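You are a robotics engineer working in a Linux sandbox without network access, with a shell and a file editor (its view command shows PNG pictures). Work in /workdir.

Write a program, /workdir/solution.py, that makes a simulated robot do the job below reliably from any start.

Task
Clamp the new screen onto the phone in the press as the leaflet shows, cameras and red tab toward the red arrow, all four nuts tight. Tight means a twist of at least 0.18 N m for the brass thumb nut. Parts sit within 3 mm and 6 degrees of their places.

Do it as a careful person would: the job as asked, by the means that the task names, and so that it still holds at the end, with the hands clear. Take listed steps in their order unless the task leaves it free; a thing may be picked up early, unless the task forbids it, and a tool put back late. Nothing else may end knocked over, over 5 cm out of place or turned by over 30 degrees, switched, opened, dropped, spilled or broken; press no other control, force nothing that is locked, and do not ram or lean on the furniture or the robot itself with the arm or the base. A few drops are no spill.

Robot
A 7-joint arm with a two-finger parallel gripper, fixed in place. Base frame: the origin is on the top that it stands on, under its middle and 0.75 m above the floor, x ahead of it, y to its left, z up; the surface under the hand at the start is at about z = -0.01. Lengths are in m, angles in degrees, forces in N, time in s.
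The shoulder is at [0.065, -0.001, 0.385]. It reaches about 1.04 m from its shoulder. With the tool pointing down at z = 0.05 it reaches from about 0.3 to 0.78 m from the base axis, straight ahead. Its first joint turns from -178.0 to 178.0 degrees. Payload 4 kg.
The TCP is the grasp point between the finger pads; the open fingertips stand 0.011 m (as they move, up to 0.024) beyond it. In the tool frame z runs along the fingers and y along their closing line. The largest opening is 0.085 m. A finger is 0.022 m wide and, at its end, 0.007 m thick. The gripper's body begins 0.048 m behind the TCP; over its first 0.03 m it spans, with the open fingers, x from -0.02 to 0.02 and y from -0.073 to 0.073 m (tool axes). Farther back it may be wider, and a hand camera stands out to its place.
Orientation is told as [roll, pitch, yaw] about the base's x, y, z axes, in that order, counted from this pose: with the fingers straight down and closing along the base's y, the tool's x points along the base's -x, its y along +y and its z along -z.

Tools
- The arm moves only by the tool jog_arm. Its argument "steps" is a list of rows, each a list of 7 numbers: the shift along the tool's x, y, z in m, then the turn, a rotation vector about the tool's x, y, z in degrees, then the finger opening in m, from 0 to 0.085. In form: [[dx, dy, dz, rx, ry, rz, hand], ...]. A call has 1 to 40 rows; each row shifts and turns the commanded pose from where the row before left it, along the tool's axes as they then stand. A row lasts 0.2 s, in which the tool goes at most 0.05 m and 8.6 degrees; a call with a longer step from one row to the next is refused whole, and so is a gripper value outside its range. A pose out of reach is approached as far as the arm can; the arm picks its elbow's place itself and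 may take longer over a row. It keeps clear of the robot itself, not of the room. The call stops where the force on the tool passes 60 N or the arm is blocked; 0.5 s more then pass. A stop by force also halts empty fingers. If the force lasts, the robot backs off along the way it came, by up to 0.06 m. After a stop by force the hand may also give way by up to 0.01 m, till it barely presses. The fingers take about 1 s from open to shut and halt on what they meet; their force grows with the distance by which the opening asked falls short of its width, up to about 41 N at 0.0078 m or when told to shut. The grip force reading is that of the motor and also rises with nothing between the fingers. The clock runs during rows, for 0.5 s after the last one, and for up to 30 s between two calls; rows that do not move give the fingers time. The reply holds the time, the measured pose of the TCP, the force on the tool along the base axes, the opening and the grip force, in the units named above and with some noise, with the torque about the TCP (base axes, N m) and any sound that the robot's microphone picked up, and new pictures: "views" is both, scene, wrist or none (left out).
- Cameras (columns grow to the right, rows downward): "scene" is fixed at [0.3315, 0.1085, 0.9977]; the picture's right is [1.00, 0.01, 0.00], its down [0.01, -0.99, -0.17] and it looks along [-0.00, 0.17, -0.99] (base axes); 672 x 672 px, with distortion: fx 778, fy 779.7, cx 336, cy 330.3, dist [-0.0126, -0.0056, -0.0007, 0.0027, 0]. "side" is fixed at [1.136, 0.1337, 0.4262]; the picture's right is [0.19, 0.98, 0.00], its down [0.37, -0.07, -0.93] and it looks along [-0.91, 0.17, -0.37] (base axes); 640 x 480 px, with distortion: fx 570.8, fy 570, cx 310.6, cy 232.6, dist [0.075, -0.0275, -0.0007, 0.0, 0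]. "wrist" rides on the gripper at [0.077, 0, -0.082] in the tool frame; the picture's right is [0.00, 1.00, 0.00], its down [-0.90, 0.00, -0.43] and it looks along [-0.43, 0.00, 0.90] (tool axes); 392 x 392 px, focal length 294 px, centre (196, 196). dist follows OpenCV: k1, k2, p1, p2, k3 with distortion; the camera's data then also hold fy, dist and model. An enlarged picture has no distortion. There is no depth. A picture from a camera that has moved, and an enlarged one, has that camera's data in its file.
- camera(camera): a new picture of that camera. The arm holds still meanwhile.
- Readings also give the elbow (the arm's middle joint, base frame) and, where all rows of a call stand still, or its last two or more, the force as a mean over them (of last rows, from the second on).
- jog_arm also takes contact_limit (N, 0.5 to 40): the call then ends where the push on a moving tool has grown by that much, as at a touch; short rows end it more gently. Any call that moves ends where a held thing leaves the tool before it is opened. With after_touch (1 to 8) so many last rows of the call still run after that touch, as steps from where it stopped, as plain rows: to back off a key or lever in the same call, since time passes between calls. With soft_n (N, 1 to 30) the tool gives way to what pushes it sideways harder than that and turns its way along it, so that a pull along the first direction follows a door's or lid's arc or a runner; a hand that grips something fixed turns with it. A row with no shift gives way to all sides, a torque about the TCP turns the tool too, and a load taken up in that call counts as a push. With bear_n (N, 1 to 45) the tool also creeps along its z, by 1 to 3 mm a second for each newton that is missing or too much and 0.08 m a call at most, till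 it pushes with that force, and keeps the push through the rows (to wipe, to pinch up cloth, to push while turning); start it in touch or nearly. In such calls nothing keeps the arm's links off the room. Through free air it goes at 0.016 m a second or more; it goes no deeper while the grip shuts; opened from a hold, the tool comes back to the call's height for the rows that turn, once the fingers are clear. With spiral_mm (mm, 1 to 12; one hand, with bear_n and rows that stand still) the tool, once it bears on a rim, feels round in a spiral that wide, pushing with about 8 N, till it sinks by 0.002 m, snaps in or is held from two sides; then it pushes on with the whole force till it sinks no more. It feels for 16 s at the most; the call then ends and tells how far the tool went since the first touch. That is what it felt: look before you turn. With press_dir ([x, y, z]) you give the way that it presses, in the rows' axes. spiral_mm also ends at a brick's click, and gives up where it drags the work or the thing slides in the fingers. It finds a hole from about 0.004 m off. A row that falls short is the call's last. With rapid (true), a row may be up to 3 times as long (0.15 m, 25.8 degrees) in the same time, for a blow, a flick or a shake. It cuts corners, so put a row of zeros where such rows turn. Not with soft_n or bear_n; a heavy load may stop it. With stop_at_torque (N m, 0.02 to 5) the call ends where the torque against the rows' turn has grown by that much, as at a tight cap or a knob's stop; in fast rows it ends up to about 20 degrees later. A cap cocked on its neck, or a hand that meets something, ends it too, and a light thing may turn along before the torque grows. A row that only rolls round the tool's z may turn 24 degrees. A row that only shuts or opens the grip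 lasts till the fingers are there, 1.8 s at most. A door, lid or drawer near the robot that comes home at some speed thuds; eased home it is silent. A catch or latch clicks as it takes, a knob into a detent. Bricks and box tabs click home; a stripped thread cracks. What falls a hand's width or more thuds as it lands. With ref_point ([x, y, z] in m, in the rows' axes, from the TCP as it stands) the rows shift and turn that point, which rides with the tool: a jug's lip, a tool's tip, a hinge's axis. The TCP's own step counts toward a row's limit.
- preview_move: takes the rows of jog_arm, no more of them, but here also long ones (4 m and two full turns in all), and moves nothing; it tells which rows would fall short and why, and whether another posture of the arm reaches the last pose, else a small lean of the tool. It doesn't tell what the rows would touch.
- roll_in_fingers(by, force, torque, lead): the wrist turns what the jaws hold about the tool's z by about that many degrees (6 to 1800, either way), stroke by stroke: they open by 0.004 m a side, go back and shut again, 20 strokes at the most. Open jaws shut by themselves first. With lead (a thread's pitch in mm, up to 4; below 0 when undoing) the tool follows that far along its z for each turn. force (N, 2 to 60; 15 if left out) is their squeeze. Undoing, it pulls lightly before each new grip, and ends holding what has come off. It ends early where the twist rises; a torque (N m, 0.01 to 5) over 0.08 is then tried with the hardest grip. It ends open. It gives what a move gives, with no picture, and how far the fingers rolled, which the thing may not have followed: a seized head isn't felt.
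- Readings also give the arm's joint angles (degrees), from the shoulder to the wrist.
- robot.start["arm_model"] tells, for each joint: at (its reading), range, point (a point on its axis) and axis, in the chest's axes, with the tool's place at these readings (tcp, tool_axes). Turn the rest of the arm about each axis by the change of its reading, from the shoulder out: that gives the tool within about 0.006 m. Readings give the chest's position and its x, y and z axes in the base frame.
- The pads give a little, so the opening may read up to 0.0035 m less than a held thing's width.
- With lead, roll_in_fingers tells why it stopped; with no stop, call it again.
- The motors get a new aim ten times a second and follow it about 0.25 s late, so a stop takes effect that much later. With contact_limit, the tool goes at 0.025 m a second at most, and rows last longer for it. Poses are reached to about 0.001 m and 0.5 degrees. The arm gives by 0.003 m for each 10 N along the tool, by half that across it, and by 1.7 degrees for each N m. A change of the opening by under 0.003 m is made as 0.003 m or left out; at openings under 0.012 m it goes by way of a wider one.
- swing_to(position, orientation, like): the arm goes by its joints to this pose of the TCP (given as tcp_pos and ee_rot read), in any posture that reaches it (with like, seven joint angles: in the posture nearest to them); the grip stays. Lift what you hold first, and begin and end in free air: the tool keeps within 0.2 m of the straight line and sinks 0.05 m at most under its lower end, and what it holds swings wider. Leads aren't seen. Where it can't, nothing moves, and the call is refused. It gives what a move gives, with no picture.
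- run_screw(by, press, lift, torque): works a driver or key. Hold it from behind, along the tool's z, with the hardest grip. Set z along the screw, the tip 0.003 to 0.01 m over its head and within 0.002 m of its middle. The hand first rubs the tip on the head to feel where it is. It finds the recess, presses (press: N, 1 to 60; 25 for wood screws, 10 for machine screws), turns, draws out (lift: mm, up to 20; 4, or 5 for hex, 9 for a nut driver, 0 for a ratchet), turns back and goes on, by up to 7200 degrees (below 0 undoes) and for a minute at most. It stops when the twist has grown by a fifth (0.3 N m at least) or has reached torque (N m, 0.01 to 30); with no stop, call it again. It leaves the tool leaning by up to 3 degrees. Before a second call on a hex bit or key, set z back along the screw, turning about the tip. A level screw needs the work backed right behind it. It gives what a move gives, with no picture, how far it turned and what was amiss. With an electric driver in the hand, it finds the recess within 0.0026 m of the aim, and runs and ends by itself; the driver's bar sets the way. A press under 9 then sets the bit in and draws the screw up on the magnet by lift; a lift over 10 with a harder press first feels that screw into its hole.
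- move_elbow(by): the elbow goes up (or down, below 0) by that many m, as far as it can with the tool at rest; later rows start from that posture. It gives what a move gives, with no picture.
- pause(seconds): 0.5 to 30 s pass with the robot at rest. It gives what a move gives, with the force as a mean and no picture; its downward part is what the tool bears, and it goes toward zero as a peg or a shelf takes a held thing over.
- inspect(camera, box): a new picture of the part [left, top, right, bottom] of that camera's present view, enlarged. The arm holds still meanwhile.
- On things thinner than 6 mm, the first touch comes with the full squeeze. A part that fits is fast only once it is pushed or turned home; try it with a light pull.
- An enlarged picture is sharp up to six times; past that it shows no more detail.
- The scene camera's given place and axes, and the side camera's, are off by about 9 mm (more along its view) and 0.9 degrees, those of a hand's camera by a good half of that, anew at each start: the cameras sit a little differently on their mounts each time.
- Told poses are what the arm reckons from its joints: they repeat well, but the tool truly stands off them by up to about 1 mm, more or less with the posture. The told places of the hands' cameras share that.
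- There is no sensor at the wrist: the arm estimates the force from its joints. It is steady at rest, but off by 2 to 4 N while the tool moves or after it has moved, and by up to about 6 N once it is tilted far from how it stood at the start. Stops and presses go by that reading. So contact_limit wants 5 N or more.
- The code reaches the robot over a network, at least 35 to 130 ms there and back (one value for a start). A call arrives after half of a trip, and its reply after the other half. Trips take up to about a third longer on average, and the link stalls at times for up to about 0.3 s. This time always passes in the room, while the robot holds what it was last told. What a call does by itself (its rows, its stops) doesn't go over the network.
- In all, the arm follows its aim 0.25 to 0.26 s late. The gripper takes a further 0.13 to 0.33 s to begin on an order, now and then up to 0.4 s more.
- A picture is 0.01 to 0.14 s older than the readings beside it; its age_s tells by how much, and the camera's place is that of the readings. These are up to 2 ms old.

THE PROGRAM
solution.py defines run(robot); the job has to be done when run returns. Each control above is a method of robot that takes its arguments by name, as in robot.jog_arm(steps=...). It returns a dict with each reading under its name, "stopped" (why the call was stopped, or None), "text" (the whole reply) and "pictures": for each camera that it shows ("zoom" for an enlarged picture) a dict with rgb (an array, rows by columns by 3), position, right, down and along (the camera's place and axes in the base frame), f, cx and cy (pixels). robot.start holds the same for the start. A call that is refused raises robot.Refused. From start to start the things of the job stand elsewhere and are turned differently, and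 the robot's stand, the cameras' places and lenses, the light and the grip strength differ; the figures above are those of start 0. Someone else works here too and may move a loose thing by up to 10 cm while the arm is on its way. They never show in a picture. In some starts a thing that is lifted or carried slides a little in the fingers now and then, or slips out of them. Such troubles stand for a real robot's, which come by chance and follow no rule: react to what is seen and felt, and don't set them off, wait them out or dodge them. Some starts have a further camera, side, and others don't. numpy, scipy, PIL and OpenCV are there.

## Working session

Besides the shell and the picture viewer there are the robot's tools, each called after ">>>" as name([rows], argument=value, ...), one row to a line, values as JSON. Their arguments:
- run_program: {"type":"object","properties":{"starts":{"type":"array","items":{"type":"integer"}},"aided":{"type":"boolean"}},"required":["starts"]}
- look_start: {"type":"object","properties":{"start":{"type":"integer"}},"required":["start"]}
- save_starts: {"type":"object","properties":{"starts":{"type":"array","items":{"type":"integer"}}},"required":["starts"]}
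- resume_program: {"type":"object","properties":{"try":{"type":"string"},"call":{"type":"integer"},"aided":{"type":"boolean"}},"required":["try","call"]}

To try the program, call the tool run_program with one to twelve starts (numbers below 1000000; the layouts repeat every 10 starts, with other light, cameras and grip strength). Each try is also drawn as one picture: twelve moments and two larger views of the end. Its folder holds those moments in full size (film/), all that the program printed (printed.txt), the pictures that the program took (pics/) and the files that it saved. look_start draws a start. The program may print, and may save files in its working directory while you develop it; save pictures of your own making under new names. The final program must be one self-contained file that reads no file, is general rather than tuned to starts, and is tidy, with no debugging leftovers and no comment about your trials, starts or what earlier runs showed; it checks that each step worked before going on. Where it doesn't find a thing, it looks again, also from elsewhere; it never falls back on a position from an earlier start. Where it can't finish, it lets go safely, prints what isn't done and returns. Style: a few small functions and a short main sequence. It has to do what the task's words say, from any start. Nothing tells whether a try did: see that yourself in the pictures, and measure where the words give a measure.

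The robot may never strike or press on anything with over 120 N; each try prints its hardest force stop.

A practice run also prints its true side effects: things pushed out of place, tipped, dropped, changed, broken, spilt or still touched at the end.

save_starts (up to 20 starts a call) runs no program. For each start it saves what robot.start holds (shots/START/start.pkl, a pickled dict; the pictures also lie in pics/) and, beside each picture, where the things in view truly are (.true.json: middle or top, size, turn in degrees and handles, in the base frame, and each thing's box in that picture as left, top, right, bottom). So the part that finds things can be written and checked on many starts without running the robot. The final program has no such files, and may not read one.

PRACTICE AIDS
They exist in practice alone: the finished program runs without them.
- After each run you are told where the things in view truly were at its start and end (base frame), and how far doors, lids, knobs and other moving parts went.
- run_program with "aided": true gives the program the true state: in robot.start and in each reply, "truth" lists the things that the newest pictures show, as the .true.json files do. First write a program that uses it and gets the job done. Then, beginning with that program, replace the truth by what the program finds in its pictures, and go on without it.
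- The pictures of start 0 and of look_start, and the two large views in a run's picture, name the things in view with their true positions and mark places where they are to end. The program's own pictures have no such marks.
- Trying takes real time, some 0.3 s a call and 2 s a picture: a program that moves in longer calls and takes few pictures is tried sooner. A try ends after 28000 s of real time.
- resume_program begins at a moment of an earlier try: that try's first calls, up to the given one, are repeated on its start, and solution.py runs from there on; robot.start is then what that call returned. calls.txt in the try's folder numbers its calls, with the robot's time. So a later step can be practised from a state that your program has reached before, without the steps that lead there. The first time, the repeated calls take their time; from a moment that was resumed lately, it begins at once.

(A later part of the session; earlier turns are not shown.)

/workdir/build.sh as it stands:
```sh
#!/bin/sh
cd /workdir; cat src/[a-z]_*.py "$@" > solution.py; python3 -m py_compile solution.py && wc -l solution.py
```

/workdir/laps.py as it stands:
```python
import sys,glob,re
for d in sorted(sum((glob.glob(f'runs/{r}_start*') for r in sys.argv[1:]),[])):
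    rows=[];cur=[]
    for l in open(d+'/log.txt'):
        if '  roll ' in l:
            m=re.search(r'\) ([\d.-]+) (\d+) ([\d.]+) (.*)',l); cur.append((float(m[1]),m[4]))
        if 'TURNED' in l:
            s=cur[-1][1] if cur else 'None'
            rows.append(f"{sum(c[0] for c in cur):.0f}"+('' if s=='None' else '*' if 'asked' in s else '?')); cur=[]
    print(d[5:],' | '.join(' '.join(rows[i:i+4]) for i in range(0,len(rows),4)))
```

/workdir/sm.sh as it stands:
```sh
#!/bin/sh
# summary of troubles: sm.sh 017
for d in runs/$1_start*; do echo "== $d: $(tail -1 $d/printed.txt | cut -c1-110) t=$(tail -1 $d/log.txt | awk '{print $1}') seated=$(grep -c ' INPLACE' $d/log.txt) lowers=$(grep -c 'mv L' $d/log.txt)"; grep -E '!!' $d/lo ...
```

>>> run_program(starts=[260,261,262,263,264,265,266,267,268,269,273,275])

```text
start 260: the program ran to its end; ended at 1396 s after 422 calls; force stops 0; side effects: none; picture: runs/091_start260/film.png
truly, at the start (base frame, m): black rubber cushion middle [0.134, 0.414, 0.003], turned -1.0 degrees; screenless phone middle [0.132, 0.322, 0.004], turned -1.0 degrees; new screen middle [0.13, 0.234, 0.002], turned -1.0 degrees; orange silicone pad middle [0.58, 0.198, 0.003], turned 9.0 degrees; pressure plate middle [0.566, 0.285, 0.005], turned 9.0 degrees; red clamp bar middle [0.553, 0.364, 0.005], turned 9.0 degrees; red clamp bar middle [0.545, 0.418, 0.005], turned 9.0 degrees; brass thumb nut middle [0.263, 0.461, -0.002], turned 42.0 degrees; brass thumb nut middle [0.419, 0.463, -0.002], turned -123.0 degrees; brass thumb nut middle [0.359, 0.181, -0.002], turned -174.0 degrees; brass thumb nut middle [0.318, 0.24, -0.002], turned -26.0 degrees; grey press parts mat middle [0.563, 0.301, -0.005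], turned 9.0 degrees; sleeved phone middle [0.748, 0.228, -0.001], turned 90.0 degrees; wall charger middle [0.747, 0.342, 0.001], turned 0.0 degrees; return label middle [0.75, 0.434, 0.043], turned 0.0 degrees; steel label block middle [0.75, 0.451, 0.016], turned 0.0 degrees
truly, at the end (base frame, m): black rubber cushion middle [0.344, 0.35, 0.008], turned 0.0 degrees; screenless phone middle [0.345, 0.35, 0.014], turned 0.0 degrees; new screen middle [0.345, 0.351, 0.018], turned 0.0 degrees; orange silicone pad middle [0.345, 0.35, 0.023], turned 0.0 degrees; pressure plate middle [0.345, 0.35, 0.031], turned 0.0 degrees; red clamp bar middle [0.383, 0.349, 0.041], turned 90.0 degrees; red clamp bar middle [0.307, 0.35, 0.041], turned 90.0 degrees; brass thumb nut middle [0.383, 0.302, 0.054], turned -125.0 degrees; brass thumb nut middle [0.383, 0.398, 0.054], turned -134.0 degrees; brass thumb nut middle [0.307, 0.302, 0.054], turned 1.0 degrees; brass thumb nut middle [0.307, 0.398, 0.054], turned -152.0 degrees; screen press leaflet middle [0.327, 0.619, 0.123], turned 2.0 degrees; grey press parts mat middle [0.563, 0.301, -0.005], turned 9.0 degrees; grey phone mat middle [0.132, 0.324, -0.005], turned -1.0 degrees; return label middle [0.75, 0.434, 0.043], turned 0.0 degrees; wall charger middle [0.747, 0.342, 0.001], turned 0.0 degrees
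The screen is clamped and all four nuts are tight.

start 261: the program ran to its end; ended at 1381 s after 411 calls; force stops 0; side effects: none; picture: runs/091_start261/film.png
truly, at the start (base frame, m): black rubber cushion middle [0.317, -0.09, 0.013], turned -39.0 degrees; screenless phone middle [0.259, -0.161, 0.014], turned -39.0 degrees; new screen middle [0.203, -0.229, 0.012], turned -39.0 degrees; orange silicone pad middle [0.48, -0.536, 0.013], turned -40.0 degrees; pressure plate middle [0.537, -0.469, 0.015], turned -40.0 degrees; red clamp bar middle [0.588, -0.408, 0.015], turned -40.0 degrees; red clamp bar middle [0.623, -0.366, 0.015], turned -40.0 degrees; brass thumb nut middle [0.33, -0.383, 0.008], turned 164.0 degrees; brass thumb nut middle [0.262, -0.35, 0.008], turned 159.0 degrees; brass thumb nut middle [0.462, -0.157, 0.008], turned 95.0 degrees; brass thumb nut middle [0.544, -0.242, 0.008], turned 113.0 degrees; screen press leaflet middle [0.608, -0.098, 0.133], turned -41.0 degrees; grey phone mat middle [0.26, -0.16, 0.005], turned -39.0 degrees
truly, at the end (base frame, m): black rubber cushion middle [0.42, -0.279, 0.018], turned -45.0 degrees; screenless phone middle [0.421, -0.279, 0.024], turned -45.0 degrees; new screen middle [0.421, -0.279, 0.028], turned -45.0 degrees; orange silicone pad middle [0.42, -0.279, 0.033], turned -45.0 degrees; pressure plate middle [0.421, -0.28, 0.041], turned -45.0 degrees; red clamp bar middle [0.447, -0.306, 0.051], turned -135.0 degrees; red clamp bar middle [0.394, -0.253, 0.051], turned 45.0 degrees; brass thumb nut middle [0.36, -0.286, 0.064], turned -35.0 degrees; brass thumb nut middle [0.414, -0.34, 0.064], turned -33.0 degrees; brass thumb nut middle [0.428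, -0.219, 0.064], turned -50.0 degrees; brass thumb nut middle [0.481, -0.272, 0.064], turned 11.0 degrees; screen press leaflet middle [0.608, -0.098, 0.133], turned -41.0 degrees; grey press parts mat middle [0.547, -0.457, 0.005], turned -40.0 degrees; grey phone mat middle [0.26, -0.16, 0.005], turned -39.0 degrees; return label middle [0.766, -0.506, 0.053], turned -45.0 degrees; wall charger middle [0.699, -0.569, 0.011], turned -45.0 degrees
truly, parts that move: teal mailer left inner wall turns from 90 (shut) to 0 (open) degrees: 0 at the start, 0 to 0 on the way, 0 at the end
The screen is clamped and all four nuts are tight.

start 262: the program ran to its end; ended at 1402 s after 408 calls; force stops 0; side effects: none; picture: runs/091_start262/film.png
truly, at the start (base frame, m): black rubber cushion middle [0.158, 0.39, 0.003], turned 1.0 degrees; screenless phone middle [0.16, 0.298, 0.004], turned 1.0 degrees; new screen middle [0.161, 0.21, 0.002], turned 1.0 degrees; orange silicone pad middle [0.582, 0.208, 0.003], turned 9.0 degrees; pressure plate middle [0.568, 0.295, 0.005], turned 9.0 degrees; red clamp bar middle [0.556, 0.374, 0.005], turned 9.0 degrees; red clamp bar middle [0.548, 0.427, 0.005], turned 9.0 degrees; brass thumb nut middle [0.172, 0.506, -0.002], turned 42.0 degrees; brass thumb nut middle [0.304, 0.225, -0.002], turned -69.0 degrees; brass thumb nut middle [0.436, 0.253, -0.002], turned 76.0 degrees; brass thumb nut middle [0.356, 0.205, -0.002], turned -60.0 degrees; grey press parts mat middle [0.566, 0.311, -0.005], turned 9.0 degrees; sleeved phone middle [0.748, 0.228, -0.001], turned 90.0 degrees
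truly, at the end (base frame, m): black rubber cushion middle [0.345, 0.35, 0.008], turned 0.0 degrees; screenless phone middle [0.345, 0.35, 0.014], turned 0.0 degrees; new screen middle [0.345, 0.35, 0.018], turned 0.0 degrees; orange silicone pad middle [0.345, 0.35, 0.023], turned 0.0 degrees; pressure plate middle [0.345, 0.35, 0.031], turned 0.0 degrees; red clamp bar middle [0.383, 0.35, 0.041], turned 89.0 degrees; red clamp bar middle [0.308, 0.351, 0.041], turned 90.0 degrees; brass thumb nut middle [0.307, 0.302, 0.054], turned -59.0 degrees; brass thumb nut middle [0.383, 0.398, 0.054], turned -78.0 degrees; brass thumb nut middle [0.383, 0.302, 0.054], turned -116.0 degrees; brass thumb nut middle [0.307, 0.398, 0.054], turned -118.0 degrees; screen press leaflet middle [0.433, 0.589, 0.123], turned 0.0 degrees; grey phone mat middle [0.159, 0.3, -0.005], turned 1.0 degrees; grey press parts mat middle [0.566, 0.311, -0.005], turned 9.0 degrees; return label middle [0.75, 0.434, 0.043], turned 0.0 degrees; wall charger middle [0.747, 0.342, 0.001], turned 0.0 degrees
The screen is clamped and all four nuts are tight.

start 263: the program ran to its end; ended at 1372 s after 401 calls; force stops 0; side effects: none; picture: runs/091_start263/film.png
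truly, at the start (base frame, m): black rubber cushion middle [0.301, -0.111, 0.013], turned -40.0 degrees; screenless phone middle [0.242, -0.181, 0.014], turned -40.0 degrees; new screen middle [0.185, -0.248, 0.012], turned -40.0 degrees; orange silicone pad middle [0.473, -0.494, 0.013], turned -48.0 degrees; pressure plate middle [0.538, -0.434, 0.015], turned -48.0 degrees; red clamp bar middle [0.597, -0.38, 0.015], turned -48.0 degrees; red clamp bar middle [0.637, -0.344, 0.015], turned -48.0 degrees; brass thumb nut middle [0.286, -0.311, 0.008], turned 119.0 degrees; brass thumb nut middle [0.534, -0.219, 0.008], turned -75.0 degrees; brass thumb nut middle [0.354, -0.374, 0.008], turned 108.0 degrees; brass thumb nut middle [0.267, -0.382, 0.008], turned -99.0 degrees; grey phone mat middle [0.243, -0.179, 0.005], turned -40.0 degrees; grey press parts mat middle [0.549, -0.424, 0.005], turned -48.0 degrees; yellow scrap dish middle [-0.125, -0.45, 0.018], turned 45.0 degrees
truly, at the end (base frame, m): black rubber cushion middle [0.421, -0.279, 0.018], turned -45.0 degrees; screenless phone middle [0.421, -0.279, 0.024], turned -45.0 degrees; new screen middle [0.421, -0.279, 0.029], turned -45.0 degrees; orange silicone pad middle [0.421, -0.279, 0.033], turned -45.0 degrees; pressure plate middle [0.421, -0.279, 0.041], turned -45.0 degrees; red clamp bar middle [0.448, -0.307, 0.051], turned 45.0 degrees; red clamp bar middle [0.394, -0.253, 0.051], turned 45.0 degrees; brass thumb nut middle [0.36, -0.286, 0.064], turned -57.0 degrees; brass thumb nut middle [0.481, -0.272, 0.064], turned -155.0 degrees; brass thumb nut middle [0.428, -0.219, 0.064], turned -41.0 degrees; brass thumb nut middle [0.414, -0.34, 0.064], turned 116.0 degrees; grey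 press parts mat middle [0.549, -0.424, 0.005], turned -48.0 degrees; screen press leaflet middle [0.578, -0.066, 0.133], turned -43.0 degrees; grey phone mat middle [0.243, -0.179, 0.005], turned -40.0 degrees; return label middle [0.766, -0.506, 0.053], turned -45.0 degrees; wall charger middle [0.699, -0.569, 0.011], turned -45.0 degrees
The screen is clamped and all four nuts are tight.

start 264: the program ran to its end; ended at 1374 s after 396 calls; force stops 0; side effects: none; picture: runs/091_start264/film.png
truly, at the start (base frame, m): black rubber cushion middle [0.158, 0.389, 0.003], turned 2.0 degrees; screenless phone middle [0.161, 0.297, 0.004], turned 2.0 degrees; new screen middle [0.165, 0.209, 0.002], turned 2.0 degrees; orange silicone pad middle [0.536, 0.217, 0.003], turned -17.0 degrees; pressure plate middle [0.562, 0.301, 0.005], turned -17.0 degrees; red clamp bar middle [0.585, 0.378, 0.005], turned -17.0 degrees; red clamp bar middle [0.6, 0.429, 0.005], turned -17.0 degrees; brass thumb nut middle [0.391, 0.193, -0.002], turned 78.0 degrees; brass thumb nut middle [0.382, 0.474, -0.002], turned -124.0 degrees; brass thumb nut middle [0.222, 0.475, -0.002], turned -60.0 degrees; brass thumb nut middle [0.285, 0.174, -0.002], turned -36.0 degrees; screen press leaflet middle [0.386, 0.62, 0.123], turned -2.0 degrees; grey phone mat middle [0.161, 0.299, -0.005], turned 2.0 degrees; grey press parts mat middle [0.566, 0.316, -0.005], turned -17.0 degrees
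truly, at the end (base frame, m): black rubber cushion middle [0.344, 0.35, 0.008], turned 0.0 degrees; screenless phone middle [0.344, 0.35, 0.014], turned 0.0 degrees; new screen middle [0.345, 0.35, 0.018], turned 0.0 degrees; orange silicone pad middle [0.345, 0.35, 0.023], turned 0.0 degrees; pressure plate middle [0.345, 0.35, 0.031], turned 0.0 degrees; red clamp bar middle [0.382, 0.351, 0.041], turned 90.0 degrees; red clamp bar middle [0.307, 0.35, 0.041], turned 90.0 degrees; brass thumb nut middle [0.383, 0.302, 0.054], turned -94.0 degrees; brass thumb nut middle [0.383, 0.398, 0.054], turned -129.0 degrees; brass thumb nut middle [0.307, 0.398, 0.054], turned -125.0 degrees; brass thumb nut middle [0.307, 0.302, 0.054], turned 139.0 degrees; screen press leaflet middle [0.386, 0.62, 0.123], turned -2.0 degrees; grey phone mat middle [0.161, 0.299, -0.005], turned 2.0 degrees; grey press parts mat middle [0.566, 0.316, -0.005], turned -17.0 degrees; return label middle [0.75, 0.434, 0.043], turned 0.0 degrees; wall charger middle [0.747, 0.342, 0.001], turned 0.0 degrees
The screen is clamped and all four nuts are tight.

start 265: the program ran to its end; ended at 1445 s after 402 calls; force stops 0; side effects: none; picture: runs/091_start265/film.png
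truly, at the start (base frame, m): black rubber cushion middle [0.307, -0.118, 0.013], turned -43.0 degrees; screenless phone middle [0.244, -0.185, 0.014], turned -43.0 degrees; new screen middle [0.183, -0.249, 0.012], turned -43.0 degrees; orange silicone pad middle [0.479, -0.504, 0.013], turned -38.0 degrees; pressure plate middle [0.532, -0.434, 0.015], turned -38.0 degrees; red clamp bar middle [0.581, -0.371, 0.015], turned -38.0 degrees; red clamp bar middle [0.614, -0.328, 0.015], turned -38.0 degrees; brass thumb nut middle [0.414, -0.107, 0.008], turned -4.0 degrees; brass thumb nut middle [0.313, -0.364, 0.008], turned -16.0 degrees; brass thumb nut middle [0.364, -0.423, 0.008], turned -12.0 degrees; brass thumb nut middle [0.234, -0.363, 0.008], turned 137.0 degrees; grey phone mat middle [0.245, -0.183, 0.005], turned -43.0 degrees; grey press parts mat middle [0.542, -0.422, 0.005], turned -38.0 degrees
truly, at the end (base frame, m): black rubber cushion middle [0.421, -0.279, 0.018], turned -45.0 degrees; screenless phone middle [0.421, -0.279, 0.024], turned -45.0 degrees; new screen middle [0.421, -0.279, 0.028], turned -45.0 degrees; orange silicone pad middle [0.421, -0.279, 0.033], turned -45.0 degrees; pressure plate middle [0.421, -0.279, 0.041], turned -45.0 degrees; red clamp bar middle [0.448, -0.307, 0.051], turned 45.0 degrees; red clamp bar middle [0.395, -0.253, 0.051], turned 45.0 degrees; brass thumb nut middle [0.414, -0.34, 0.064], turned 167.0 degrees; brass thumb nut middle [0.428, -0.219, 0.064], turned -165.0 degrees; brass thumb nut middle [0.481, -0.272, 0.064], turned -119.0 degrees; brass thumb nut middle [0.36, -0.286, 0.064], turned -56.0 degrees; grey press parts mat middle [0.542, -0.422, 0.005], turned -38.0 degrees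; screen press leaflet middle [0.623, -0.11, 0.133], turned -45.0 degrees; grey phone mat middle [0.245, -0.183, 0.005], turned -43.0 degrees; return label middle [0.766, -0.506, 0.053], turned -45.0 degrees; wall charger middle [0.699, -0.569, 0.011], turned -45.0 degrees
The screen is clamped and all four nuts are tight.

start 266: the program ran to its end; ended at 1397 s after 394 calls; force stops 0; side effects: none; picture: runs/091_start266/film.png
truly, at the start (base frame, m): black rubber cushion middle [0.12, 0.431, 0.003], turned 9.0 degrees; screenless phone middle [0.134, 0.34, 0.004], turned 9.0 degrees; new screen middle [0.147, 0.253, 0.002], turned 9.0 degrees; orange silicone pad middle [0.566, 0.229, 0.003], turned 8.0 degrees; pressure plate middle [0.554, 0.316, 0.005], turned 8.0 degrees; red clamp bar middle [0.543, 0.396, 0.005], turned 8.0 degrees; red clamp bar middle [0.536, 0.449, 0.005], turned 8.0 degrees; brass thumb nut middle [0.301, 0.151, -0.002], turned 125.0 degrees; brass thumb nut middle [0.411, 0.457, -0.002], turned -74.0 degrees; brass thumb nut middle [0.326, 0.222, -0.002], turned -63.0 degrees; brass thumb nut middle [0.419, 0.199, -0.002], turned 46.0 degrees; grey press parts mat middle [0.552, 0.332, -0.005], turned 8.0 degrees; screen press leaflet middle [0.332, 0.615, 0.123], turned -2.0 degrees; grey phone mat middle [0.134, 0.342, -0.005], turned 9.0 degrees; return label middle [0.75, 0.434, 0.043], turned 0.0 degrees; wall charger middle [0.747, 0.342, 0.001], turned 0.0 degrees
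truly, at the end (base frame, m): black rubber cushion middle [0.345, 0.35, 0.008], turned 0.0 degrees; screenless phone middle [0.345, 0.35, 0.014], turned 0.0 degrees; new screen middle [0.345, 0.35, 0.019], turned 0.0 degrees; orange silicone pad middle [0.345, 0.35, 0.023], turned 0.0 degrees; pressure plate middle [0.345, 0.35, 0.031], turned 0.0 degrees; red clamp bar middle [0.383, 0.35, 0.041], turned 91.0 degrees; red clamp bar middle [0.307, 0.349, 0.041], turned 90.0 degrees; brass thumb nut middle [0.383, 0.302, 0.054], turned 3.0 degrees; brass thumb nut middle [0.383, 0.398, 0.054], turned -99.0 degrees; brass thumb nut middle [0.307, 0.398, 0.054], turned -145.0 degrees; brass thumb nut middle [0.307, 0.302, 0.054], turned -94.0 degrees; screen press leaflet middle [0.332, 0.615, 0.123], turned -2.0 degrees; grey press parts mat middle [0.552, 0.332, -0.005], turned 8.0 degrees; grey phone mat middle [0.134, 0.342, -0.005], turned 9.0 degrees; return label middle [0.75, 0.434, 0.043], turned 0.0 degrees; wall charger middle [0.747, 0.342, 0.001], turned 0.0 degrees
truly, parts that move: teal mailer left inner wall turns from 90 (shut) to 0 (open) degrees: 0 at the start, 0 to 0 on the way, 0 at the end
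The screen is clamped and all four nuts are tight.

start 267: the program ran to its end; ended at 1422 s after 442 calls; force stops 0; side effects: none; picture: runs/091_start267/film.png
truly, at the start (base frame, m): black rubber cushion middle [0.151, 0.435, 0.003], turned -19.0 degrees; screenless phone middle [0.122, 0.348, 0.004], turned -19.0 degrees; new screen middle [0.094, 0.264, 0.002], turned -19.0 degrees; orange silicone pad middle [0.533, 0.204, 0.003], turned -5.0 degrees; pressure plate middle [0.541, 0.292, 0.005], turned -5.0 degrees; red clamp bar middle [0.548, 0.372, 0.005], turned -5.0 degrees; red clamp bar middle [0.553, 0.425, 0.005], turned -5.0 degrees; brass thumb nut middle [0.406, 0.22, -0.002], turned -87.0 degrees; brass thumb nut middle [0.288, 0.234, -0.002], turned 153.0 degrees; brass thumb nut middle [0.412, 0.151, -0.002], turned -64.0 degrees; brass thumb nut middle [0.349, 0.148, -0.002], turned 5.0 degrees; screen press leaflet middle [0.347, 0.619, 0.123], turned -1.0 degrees; grey phone mat middle [0.122, 0.35, -0.005], turned -19.0 degrees; grey press parts mat middle [0.542, 0.308, -0.005], turned -5.0 degrees
truly, at the end (base frame, m): black rubber cushion middle [0.345, 0.35, 0.008], turned 0.0 degrees; screenless phone middle [0.345, 0.35, 0.013], turned 0.0 degrees; new screen middle [0.344, 0.35, 0.018], turned 0.0 degrees; orange silicone pad middle [0.345, 0.35, 0.023], turned 0.0 degrees; pressure plate middle [0.345, 0.35, 0.031], turned 0.0 degrees; red clamp bar middle [0.383, 0.351, 0.041], turned 90.0 degrees; red clamp bar middle [0.307, 0.349, 0.041], turned 91.0 degrees; brass thumb nut middle [0.383, 0.398, 0.054], turned 172.0 degrees; brass thumb nut middle [0.307, 0.398, 0.054], turned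 97.0 degrees; brass thumb nut middle [0.383, 0.302, 0.054], turned 85.0 degrees; brass thumb nut middle [0.307, 0.302, 0.054], turned 172.0 degrees; grey press parts mat middle [0.542, 0.308, -0.005], turned -5.0 degrees; screen press leaflet middle [0.347, 0.619, 0.123], turned -1.0 degrees; grey phone mat middle [0.122, 0.35, -0.005], turned -19.0 degrees; return label middle [0.75, 0.434, 0.043], turned 0.0 degrees; wall charger middle [0.747, 0.342, 0.001], turned 0.0 degrees
truly, parts that move: teal mailer left inner wall turns from 90 (shut) to 0 (open) degrees: 0 at the start, 0 to 0 on the way, 0 at the end
The screen is clamped and all four nuts are tight.

start 268: the program ran to its end; ended at 1385 s after 416 calls; force stops 0; side effects: none; picture: runs/091_start268/film.png
truly, at the start (base frame, m): black rubber cushion middle [0.277, -0.107, 0.013], turned -48.0 degrees; screenless phone middle [0.209, -0.169, 0.014], turned -48.0 degrees; new screen middle [0.144, -0.228, 0.012], turned -48.0 degrees; orange silicone pad middle [0.465, -0.519, 0.013], turned -41.0 degrees; pressure plate middle [0.523, -0.453, 0.015], turned -41.0 degrees; red clamp bar middle [0.576, -0.393, 0.015], turned -41.0 degrees; red clamp bar middle [0.611, -0.352, 0.015], turned -41.0 degrees; brass thumb nut middle [0.281, -0.308, 0.008], turned -128.0 degrees; brass thumb nut middle [0.423, -0.121, 0.008], turned 112.0 degrees; brass thumb nut middle [0.485, -0.202, 0.008], turned 64.0 degrees; brass thumb nut middle [0.34, -0.383, 0.008], turned -3.0 degrees; screen press leaflet middle [0.578, -0.062, 0.133], turned -46.0 degrees
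truly, at the end (base frame, m): black rubber cushion middle [0.421, -0.279, 0.018], turned -45.0 degrees; screenless phone middle [0.421, -0.279, 0.024], turned -45.0 degrees; new screen middle [0.421, -0.28, 0.028], turned -45.0 degrees; orange silicone pad middle [0.42, -0.279, 0.033], turned -45.0 degrees; pressure plate middle [0.421, -0.28, 0.041], turned -45.0 degrees; red clamp bar middle [0.448, -0.307, 0.051], turned -135.0 degrees; red clamp bar middle [0.394, -0.252, 0.051], turned 46.0 degrees; brass thumb nut middle [0.36, -0.286, 0.064], turned 43.0 degrees; brass thumb nut middle [0.414, -0.34, 0.064], turned -37.0 degrees; brass thumb nut middle [0.482, -0.272, 0.064], turned -52.0 degrees; brass thumb nut middle [0.428, -0.218, 0.064], turned -170.0 degrees; grey press parts mat middle [0.533, -0.441, 0.005], turned -41.0 degrees; screen press leaflet middle [0.578, -0.062, 0.133], turned -46.0 degrees; grey phone mat middle [0.211, -0.167, 0.005], turned -48.0 degrees; return label middle [0.767, -0.506, 0.053], turned -45.0 degrees; wall charger middle [0.699, -0.569, 0.011], turned -45.0 degrees
truly, parts that move: curing button slides from 0 (shut) to 2 (open) mm: -0 at the start, -0 to -0 on the way, -0 at the end; teal mailer left inner wall turns from 90 (shut) to 0 (open) degrees: 0 at the start, 0 to 0 on the way, 0 at the end
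The screen is clamped and all four nuts are tight.

start 269: the program ran to its end; ended at 1385 s after 401 calls; force stops 0; side effects: none; picture: runs/091_start269/film.png
truly, at the start (base frame, m): black rubber cushion middle [0.319, -0.068, 0.013], turned -32.0 degrees; screenless phone middle [0.27, -0.146, 0.014], turned -32.0 degrees; new screen middle [0.224, -0.221, 0.012], turned -32.0 degrees; orange silicone pad middle [0.439, -0.5, 0.013], turned -60.0 degrees; pressure plate middle [0.515, -0.457, 0.015], turned -60.0 degrees; red clamp bar middle [0.584, -0.417, 0.015], turned -60.0 degrees; red clamp bar middle [0.631, -0.39, 0.015], turned -60.0 degrees; brass thumb nut middle [0.473, -0.184, 0.008], turned 97.0 degrees; brass thumb nut middle [0.305, -0.314, 0.008], turned 154.0 degrees; brass thumb nut middle [0.354, -0.34, 0.008], turned 27.0 degrees; brass thumb nut middle [0.33, -0.411, 0.008], turned -62.0 degrees; screen press leaflet middle [0.642, -0.131, 0.133], turned -47.0 degrees; grey press parts mat middle [0.529, -0.449, 0.005], turned -60.0 degrees; grey phone mat middle [0.271, -0.144, 0.005], turned -32.0 degrees
truly, at the end (base frame, m): black rubber cushion middle [0.421, -0.279, 0.018], turned -45.0 degrees; screenless phone middle [0.421, -0.279, 0.024], turned -45.0 degrees; new screen middle [0.421, -0.279, 0.028], turned -45.0 degrees; orange silicone pad middle [0.42, -0.28, 0.033], turned -45.0 degrees; pressure plate middle [0.421, -0.279, 0.041], turned -45.0 degrees; red clamp bar middle [0.447, -0.307, 0.051], turned 45.0 degrees; red clamp bar middle [0.394, -0.253, 0.051], turned 45.0 degrees; brass thumb nut middle [0.428, -0.219, 0.064], turned -99.0 degrees; brass thumb nut middle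 [0.36, -0.286, 0.064], turned -68.0 degrees; brass thumb nut middle [0.481, -0.272, 0.064], turned 6.0 degrees; brass thumb nut middle [0.414, -0.34, 0.064], turned 106.0 degrees; screen press leaflet middle [0.642, -0.131, 0.133], turned -47.0 degrees; grey press parts mat middle [0.529, -0.449, 0.005], turned -60.0 degrees; grey phone mat middle [0.271, -0.144, 0.005], turned -32.0 degrees; return label middle [0.766, -0.506, 0.053], turned -45.0 degrees; wall charger middle [0.699, -0.569, 0.011], turned -45.0 degrees
The screen is clamped and all four nuts are tight.

start 273: the program ran to its end; ended at 1470 s after 418 calls; force stops 0; side effects: none; picture: runs/091_start273/film.png
truly, at the start (base frame, m): black rubber cushion middle [0.301, -0.111, 0.013], turned -40.0 degrees; screenless phone middle [0.242, -0.181, 0.014], turned -40.0 degrees; new screen middle [0.185, -0.248, 0.012], turned -40.0 degrees; orange silicone pad middle [0.473, -0.494, 0.013], turned -48.0 degrees; pressure plate middle [0.538, -0.434, 0.015], turned -48.0 degrees; red clamp bar middle [0.597, -0.38, 0.015], turned -48.0 degrees; red clamp bar middle [0.637, -0.344, 0.015], turned -48.0 degrees; brass thumb nut middle [0.286, -0.311, 0.008], turned 119.0 degrees; brass thumb nut middle [0.534, -0.219, 0.008], turned -75.0 degrees; brass thumb nut middle [0.354, -0.374, 0.008], turned 108.0 degrees; brass thumb nut middle [0.267, -0.382, 0.008], turned -99.0 degrees; screen press leaflet middle [0.578, -0.066, 0.133], turned -43.0 degrees; grey phone mat middle [0.243, -0.179, 0.005], turned -40.0 degrees
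truly, at the end (base frame, m): black rubber cushion middle [0.421, -0.279, 0.018], turned -45.0 degrees; screenless phone middle [0.421, -0.279, 0.024], turned -45.0 degrees; new screen middle [0.421, -0.279, 0.028], turned -45.0 degrees; orange silicone pad middle [0.421, -0.279, 0.033], turned -45.0 degrees; pressure plate middle [0.421, -0.28, 0.041], turned -45.0 degrees; red clamp bar middle [0.447, -0.306, 0.051], turned -135.0 degrees; red clamp bar middle [0.393, -0.252, 0.051], turned 45.0 degrees; brass thumb nut middle [0.36, -0.286, 0.064], turned -74.0 degrees; brass thumb nut middle [0.481, -0.272, 0.064], turned -166.0 degrees; brass thumb nut middle [0.428, -0.219, 0.064], turned -21.0 degrees; brass thumb nut middle [0.414, -0.34, 0.064], turned 90.0 degrees; grey press parts mat middle [0.549, -0.424, 0.005], turned -48.0 degrees; screen press leaflet middle [0.578, -0.066, 0.133], turned -43.0 degrees; grey phone mat middle [0.243, -0.179, 0.005], turned -40.0 degrees; return label middle [0.766, -0.506, 0.053], turned -45.0 degrees; wall charger middle [0.699, -0.569, 0.011], turned -45.0 degrees
The screen is clamped and all four nuts are tight.

start 275: the program ran to its end; ended at 1454 s after 409 calls; force stops 0; side effects: none; picture: runs/091_start275/film.png
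truly, at the start (base frame, m): black rubber cushion middle [0.307, -0.118, 0.013], turned -43.0 degrees; screenless phone middle [0.244, -0.185, 0.014], turned -43.0 degrees; new screen middle [0.183, -0.249, 0.012], turned -43.0 degrees; orange silicone pad middle [0.479, -0.504, 0.013], turned -38.0 degrees; pressure plate middle [0.532, -0.434, 0.015], turned -38.0 degrees; red clamp bar middle [0.581, -0.371, 0.015], turned -38.0 degrees; red clamp bar middle [0.614, -0.328, 0.015], turned -38.0 degrees; brass thumb nut middle [0.414, -0.107, 0.008], turned -4.0 degrees; brass thumb nut middle [0.313, -0.364, 0.008], turned -16.0 degrees; brass thumb nut middle [0.364, -0.423, 0.008], turned -12.0 degrees; brass thumb nut middle [0.234, -0.363, 0.008], turned 137.0 degrees; yellow scrap dish middle [-0.125, -0.45, 0.018], turned 45.0 degrees; grey phone mat middle [0.245, -0.183, 0.005], turned -43.0 degrees
truly, at the end (base frame, m): black rubber cushion middle [0.421, -0.279, 0.017], turned -45.0 degrees; screenless phone middle [0.421, -0.279, 0.023], turned -45.0 degrees; new screen middle [0.421, -0.28, 0.028], turned -45.0 degrees; orange silicone pad middle [0.421, -0.279, 0.033], turned -45.0 degrees; pressure plate middle [0.421, -0.279, 0.041], turned -45.0 degrees; red clamp bar middle [0.448, -0.306, 0.051], turned 45.0 degrees; red clamp bar middle [0.395, -0.252, 0.051], turned 45.0 degrees; brass thumb nut middle [0.414, -0.34, 0.064], turned 144.0 degrees; brass thumb nut middle [0.428, -0.219, 0.064], turned 103.0 degrees; brass thumb nut middle [0.481, -0.272, 0.064], turned -100.0 degrees; brass thumb nut middle [0.36, -0.286, 0.064], turned -62.0 degrees; grey press parts mat middle [0.542, -0.422, 0.005], turned -38.0 degrees; screen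 press leaflet middle [0.623, -0.11, 0.133], turned -45.0 degrees; grey phone mat middle [0.245, -0.183, 0.005], turned -43.0 degrees; return label middle [0.766, -0.506, 0.053], turned -45.0 degrees; wall charger middle [0.699, -0.569, 0.011], turned -45.0 degrees
The screen is clamped and all four nuts are tight.
```

```bash
cd /workdir && ./sm.sh 091 14 | cut -c1-130; python3 laps.py 091 | cut -c1-190 | head -14; grep -c "on the way to a nut" runs/09[01]_start*/log.txt | grep -v ':0'; ./build.sh; md5sum solution.py; grep -n -E "open\(|pickle|truth|DEV|start [0-9]" solution.py; python3 -m pyflakes solution.py 2>&1 | head
```

```text
== runs/091_start260: The screen is clamped and all four nuts are tight. t=1395.2 seated=15 lowers=49
 116.2 !! ASIDE
 116.2 !! the new screen could not be taken by its middle
== runs/091_start261: The screen is clamped and all four nuts are tight. t=1380.1 seated=15 lowers=48
 90.3 !! stopped in row 3: the held thing left the tool; the commanded pose is now the measured one
== runs/091_start262: The screen is clamped and all four nuts are tight. t=1401.4 seated=15 lowers=47
 444.6 !! the thumb nut is not where it was seen
== runs/091_start263: The screen is clamped and all four nuts are tight. t=1371.3 seated=15 lowers=48
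== runs/091_start264: The screen is clamped and all four nuts are tight. t=1373.3 seated=15 lowers=48
== runs/091_start265: The screen is clamped and all four nuts are tight. t=1444.2 seated=15 lowers=47
== runs/091_start266: The screen is clamped and all four nuts are tight. t=1397.0 seated=15 lowers=48
== runs/091_start267: The screen is clamped and all four nuts are tight. t=1421.9 seated=15 lowers=49
 121.5 !! ASIDE
 121.5 !! the new screen could not be taken by its middle
== runs/091_start268: The screen is clamped and all four nuts are tight. t=1385.1 seated=15 lowers=49
== runs/091_start269: The screen is clamped and all four nuts are tight. t=1384.4 seated=15 lowers=48
== runs/091_start273: The screen is clamped and all four nuts are tight. t=1469.4 seated=15 lowers=52
== runs/091_start275: The screen is clamped and all four nuts are tight. t=1453.9 seated=15 lowers=47
091_start260 1800 1800 2160 2160 | 468* 541* 135* 135* | 21* 45* 54* 61* | 21* 55* 22* 2*
091_start261 1800 1800 2160 2160 | 457* 518* 183* 154* | 11* 21* 1* 54* | 12* 21* 11* 2*
091_start262 1800 1800 2160 2160 | 461* 494* 170* 127* | 11* 2* 17* 41* | 11* 2* 37* 2*
091_start263 1800 1800 2160 2160 | 441* 493* 184* 147* | 49* 212* 17* 22* | 1* 12* 45* 46*
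091_start264 1800 1800 2160 2160 | 467* 460* 157* 135* | 11* 1* 12* 17* | 12* 12* 11* 21*
091_start265 1800 1800 2160 2160 | 457* 493* 401* 185* | 2* 212* 34* 22* | 2* 2* 268* 28*
091_start266 1800 1800 2160 2160 | 479* 511* 201* 256* | 38* 32* 22* 15* | 29* 0* 22* 21*
091_start267 1800 1800 2160 2160 | 494* 494* 171* 127* | 8* 2* 33* 22* | 29* 11* 38* 183*
091_start268 1800 1800 2160 2160 | 482* 496* 200* 131* | 38* 1* 21* 12* | 29* 2* 21* 15*
091_start269 1800 1800 2160 2160 | 456* 518* 177* 186* | 17* 21* 2* 2* | 17* 28* 2* 2*
091_start273 1800 1800 2160 2160 | 457* 492* 508* 108* | 11* 36* 18* 62* | 11* 300 55* 12*
091_start275 1800 1800 2160 2160 | 442* 467* 124* 169* | 51* 200* 144* 239* | 2* 2* 221* 11*
1301 solution.py
baac85ff66e23fe9a5b0d870956d4233  solution.py
python3.13: No module named pyflakes
```

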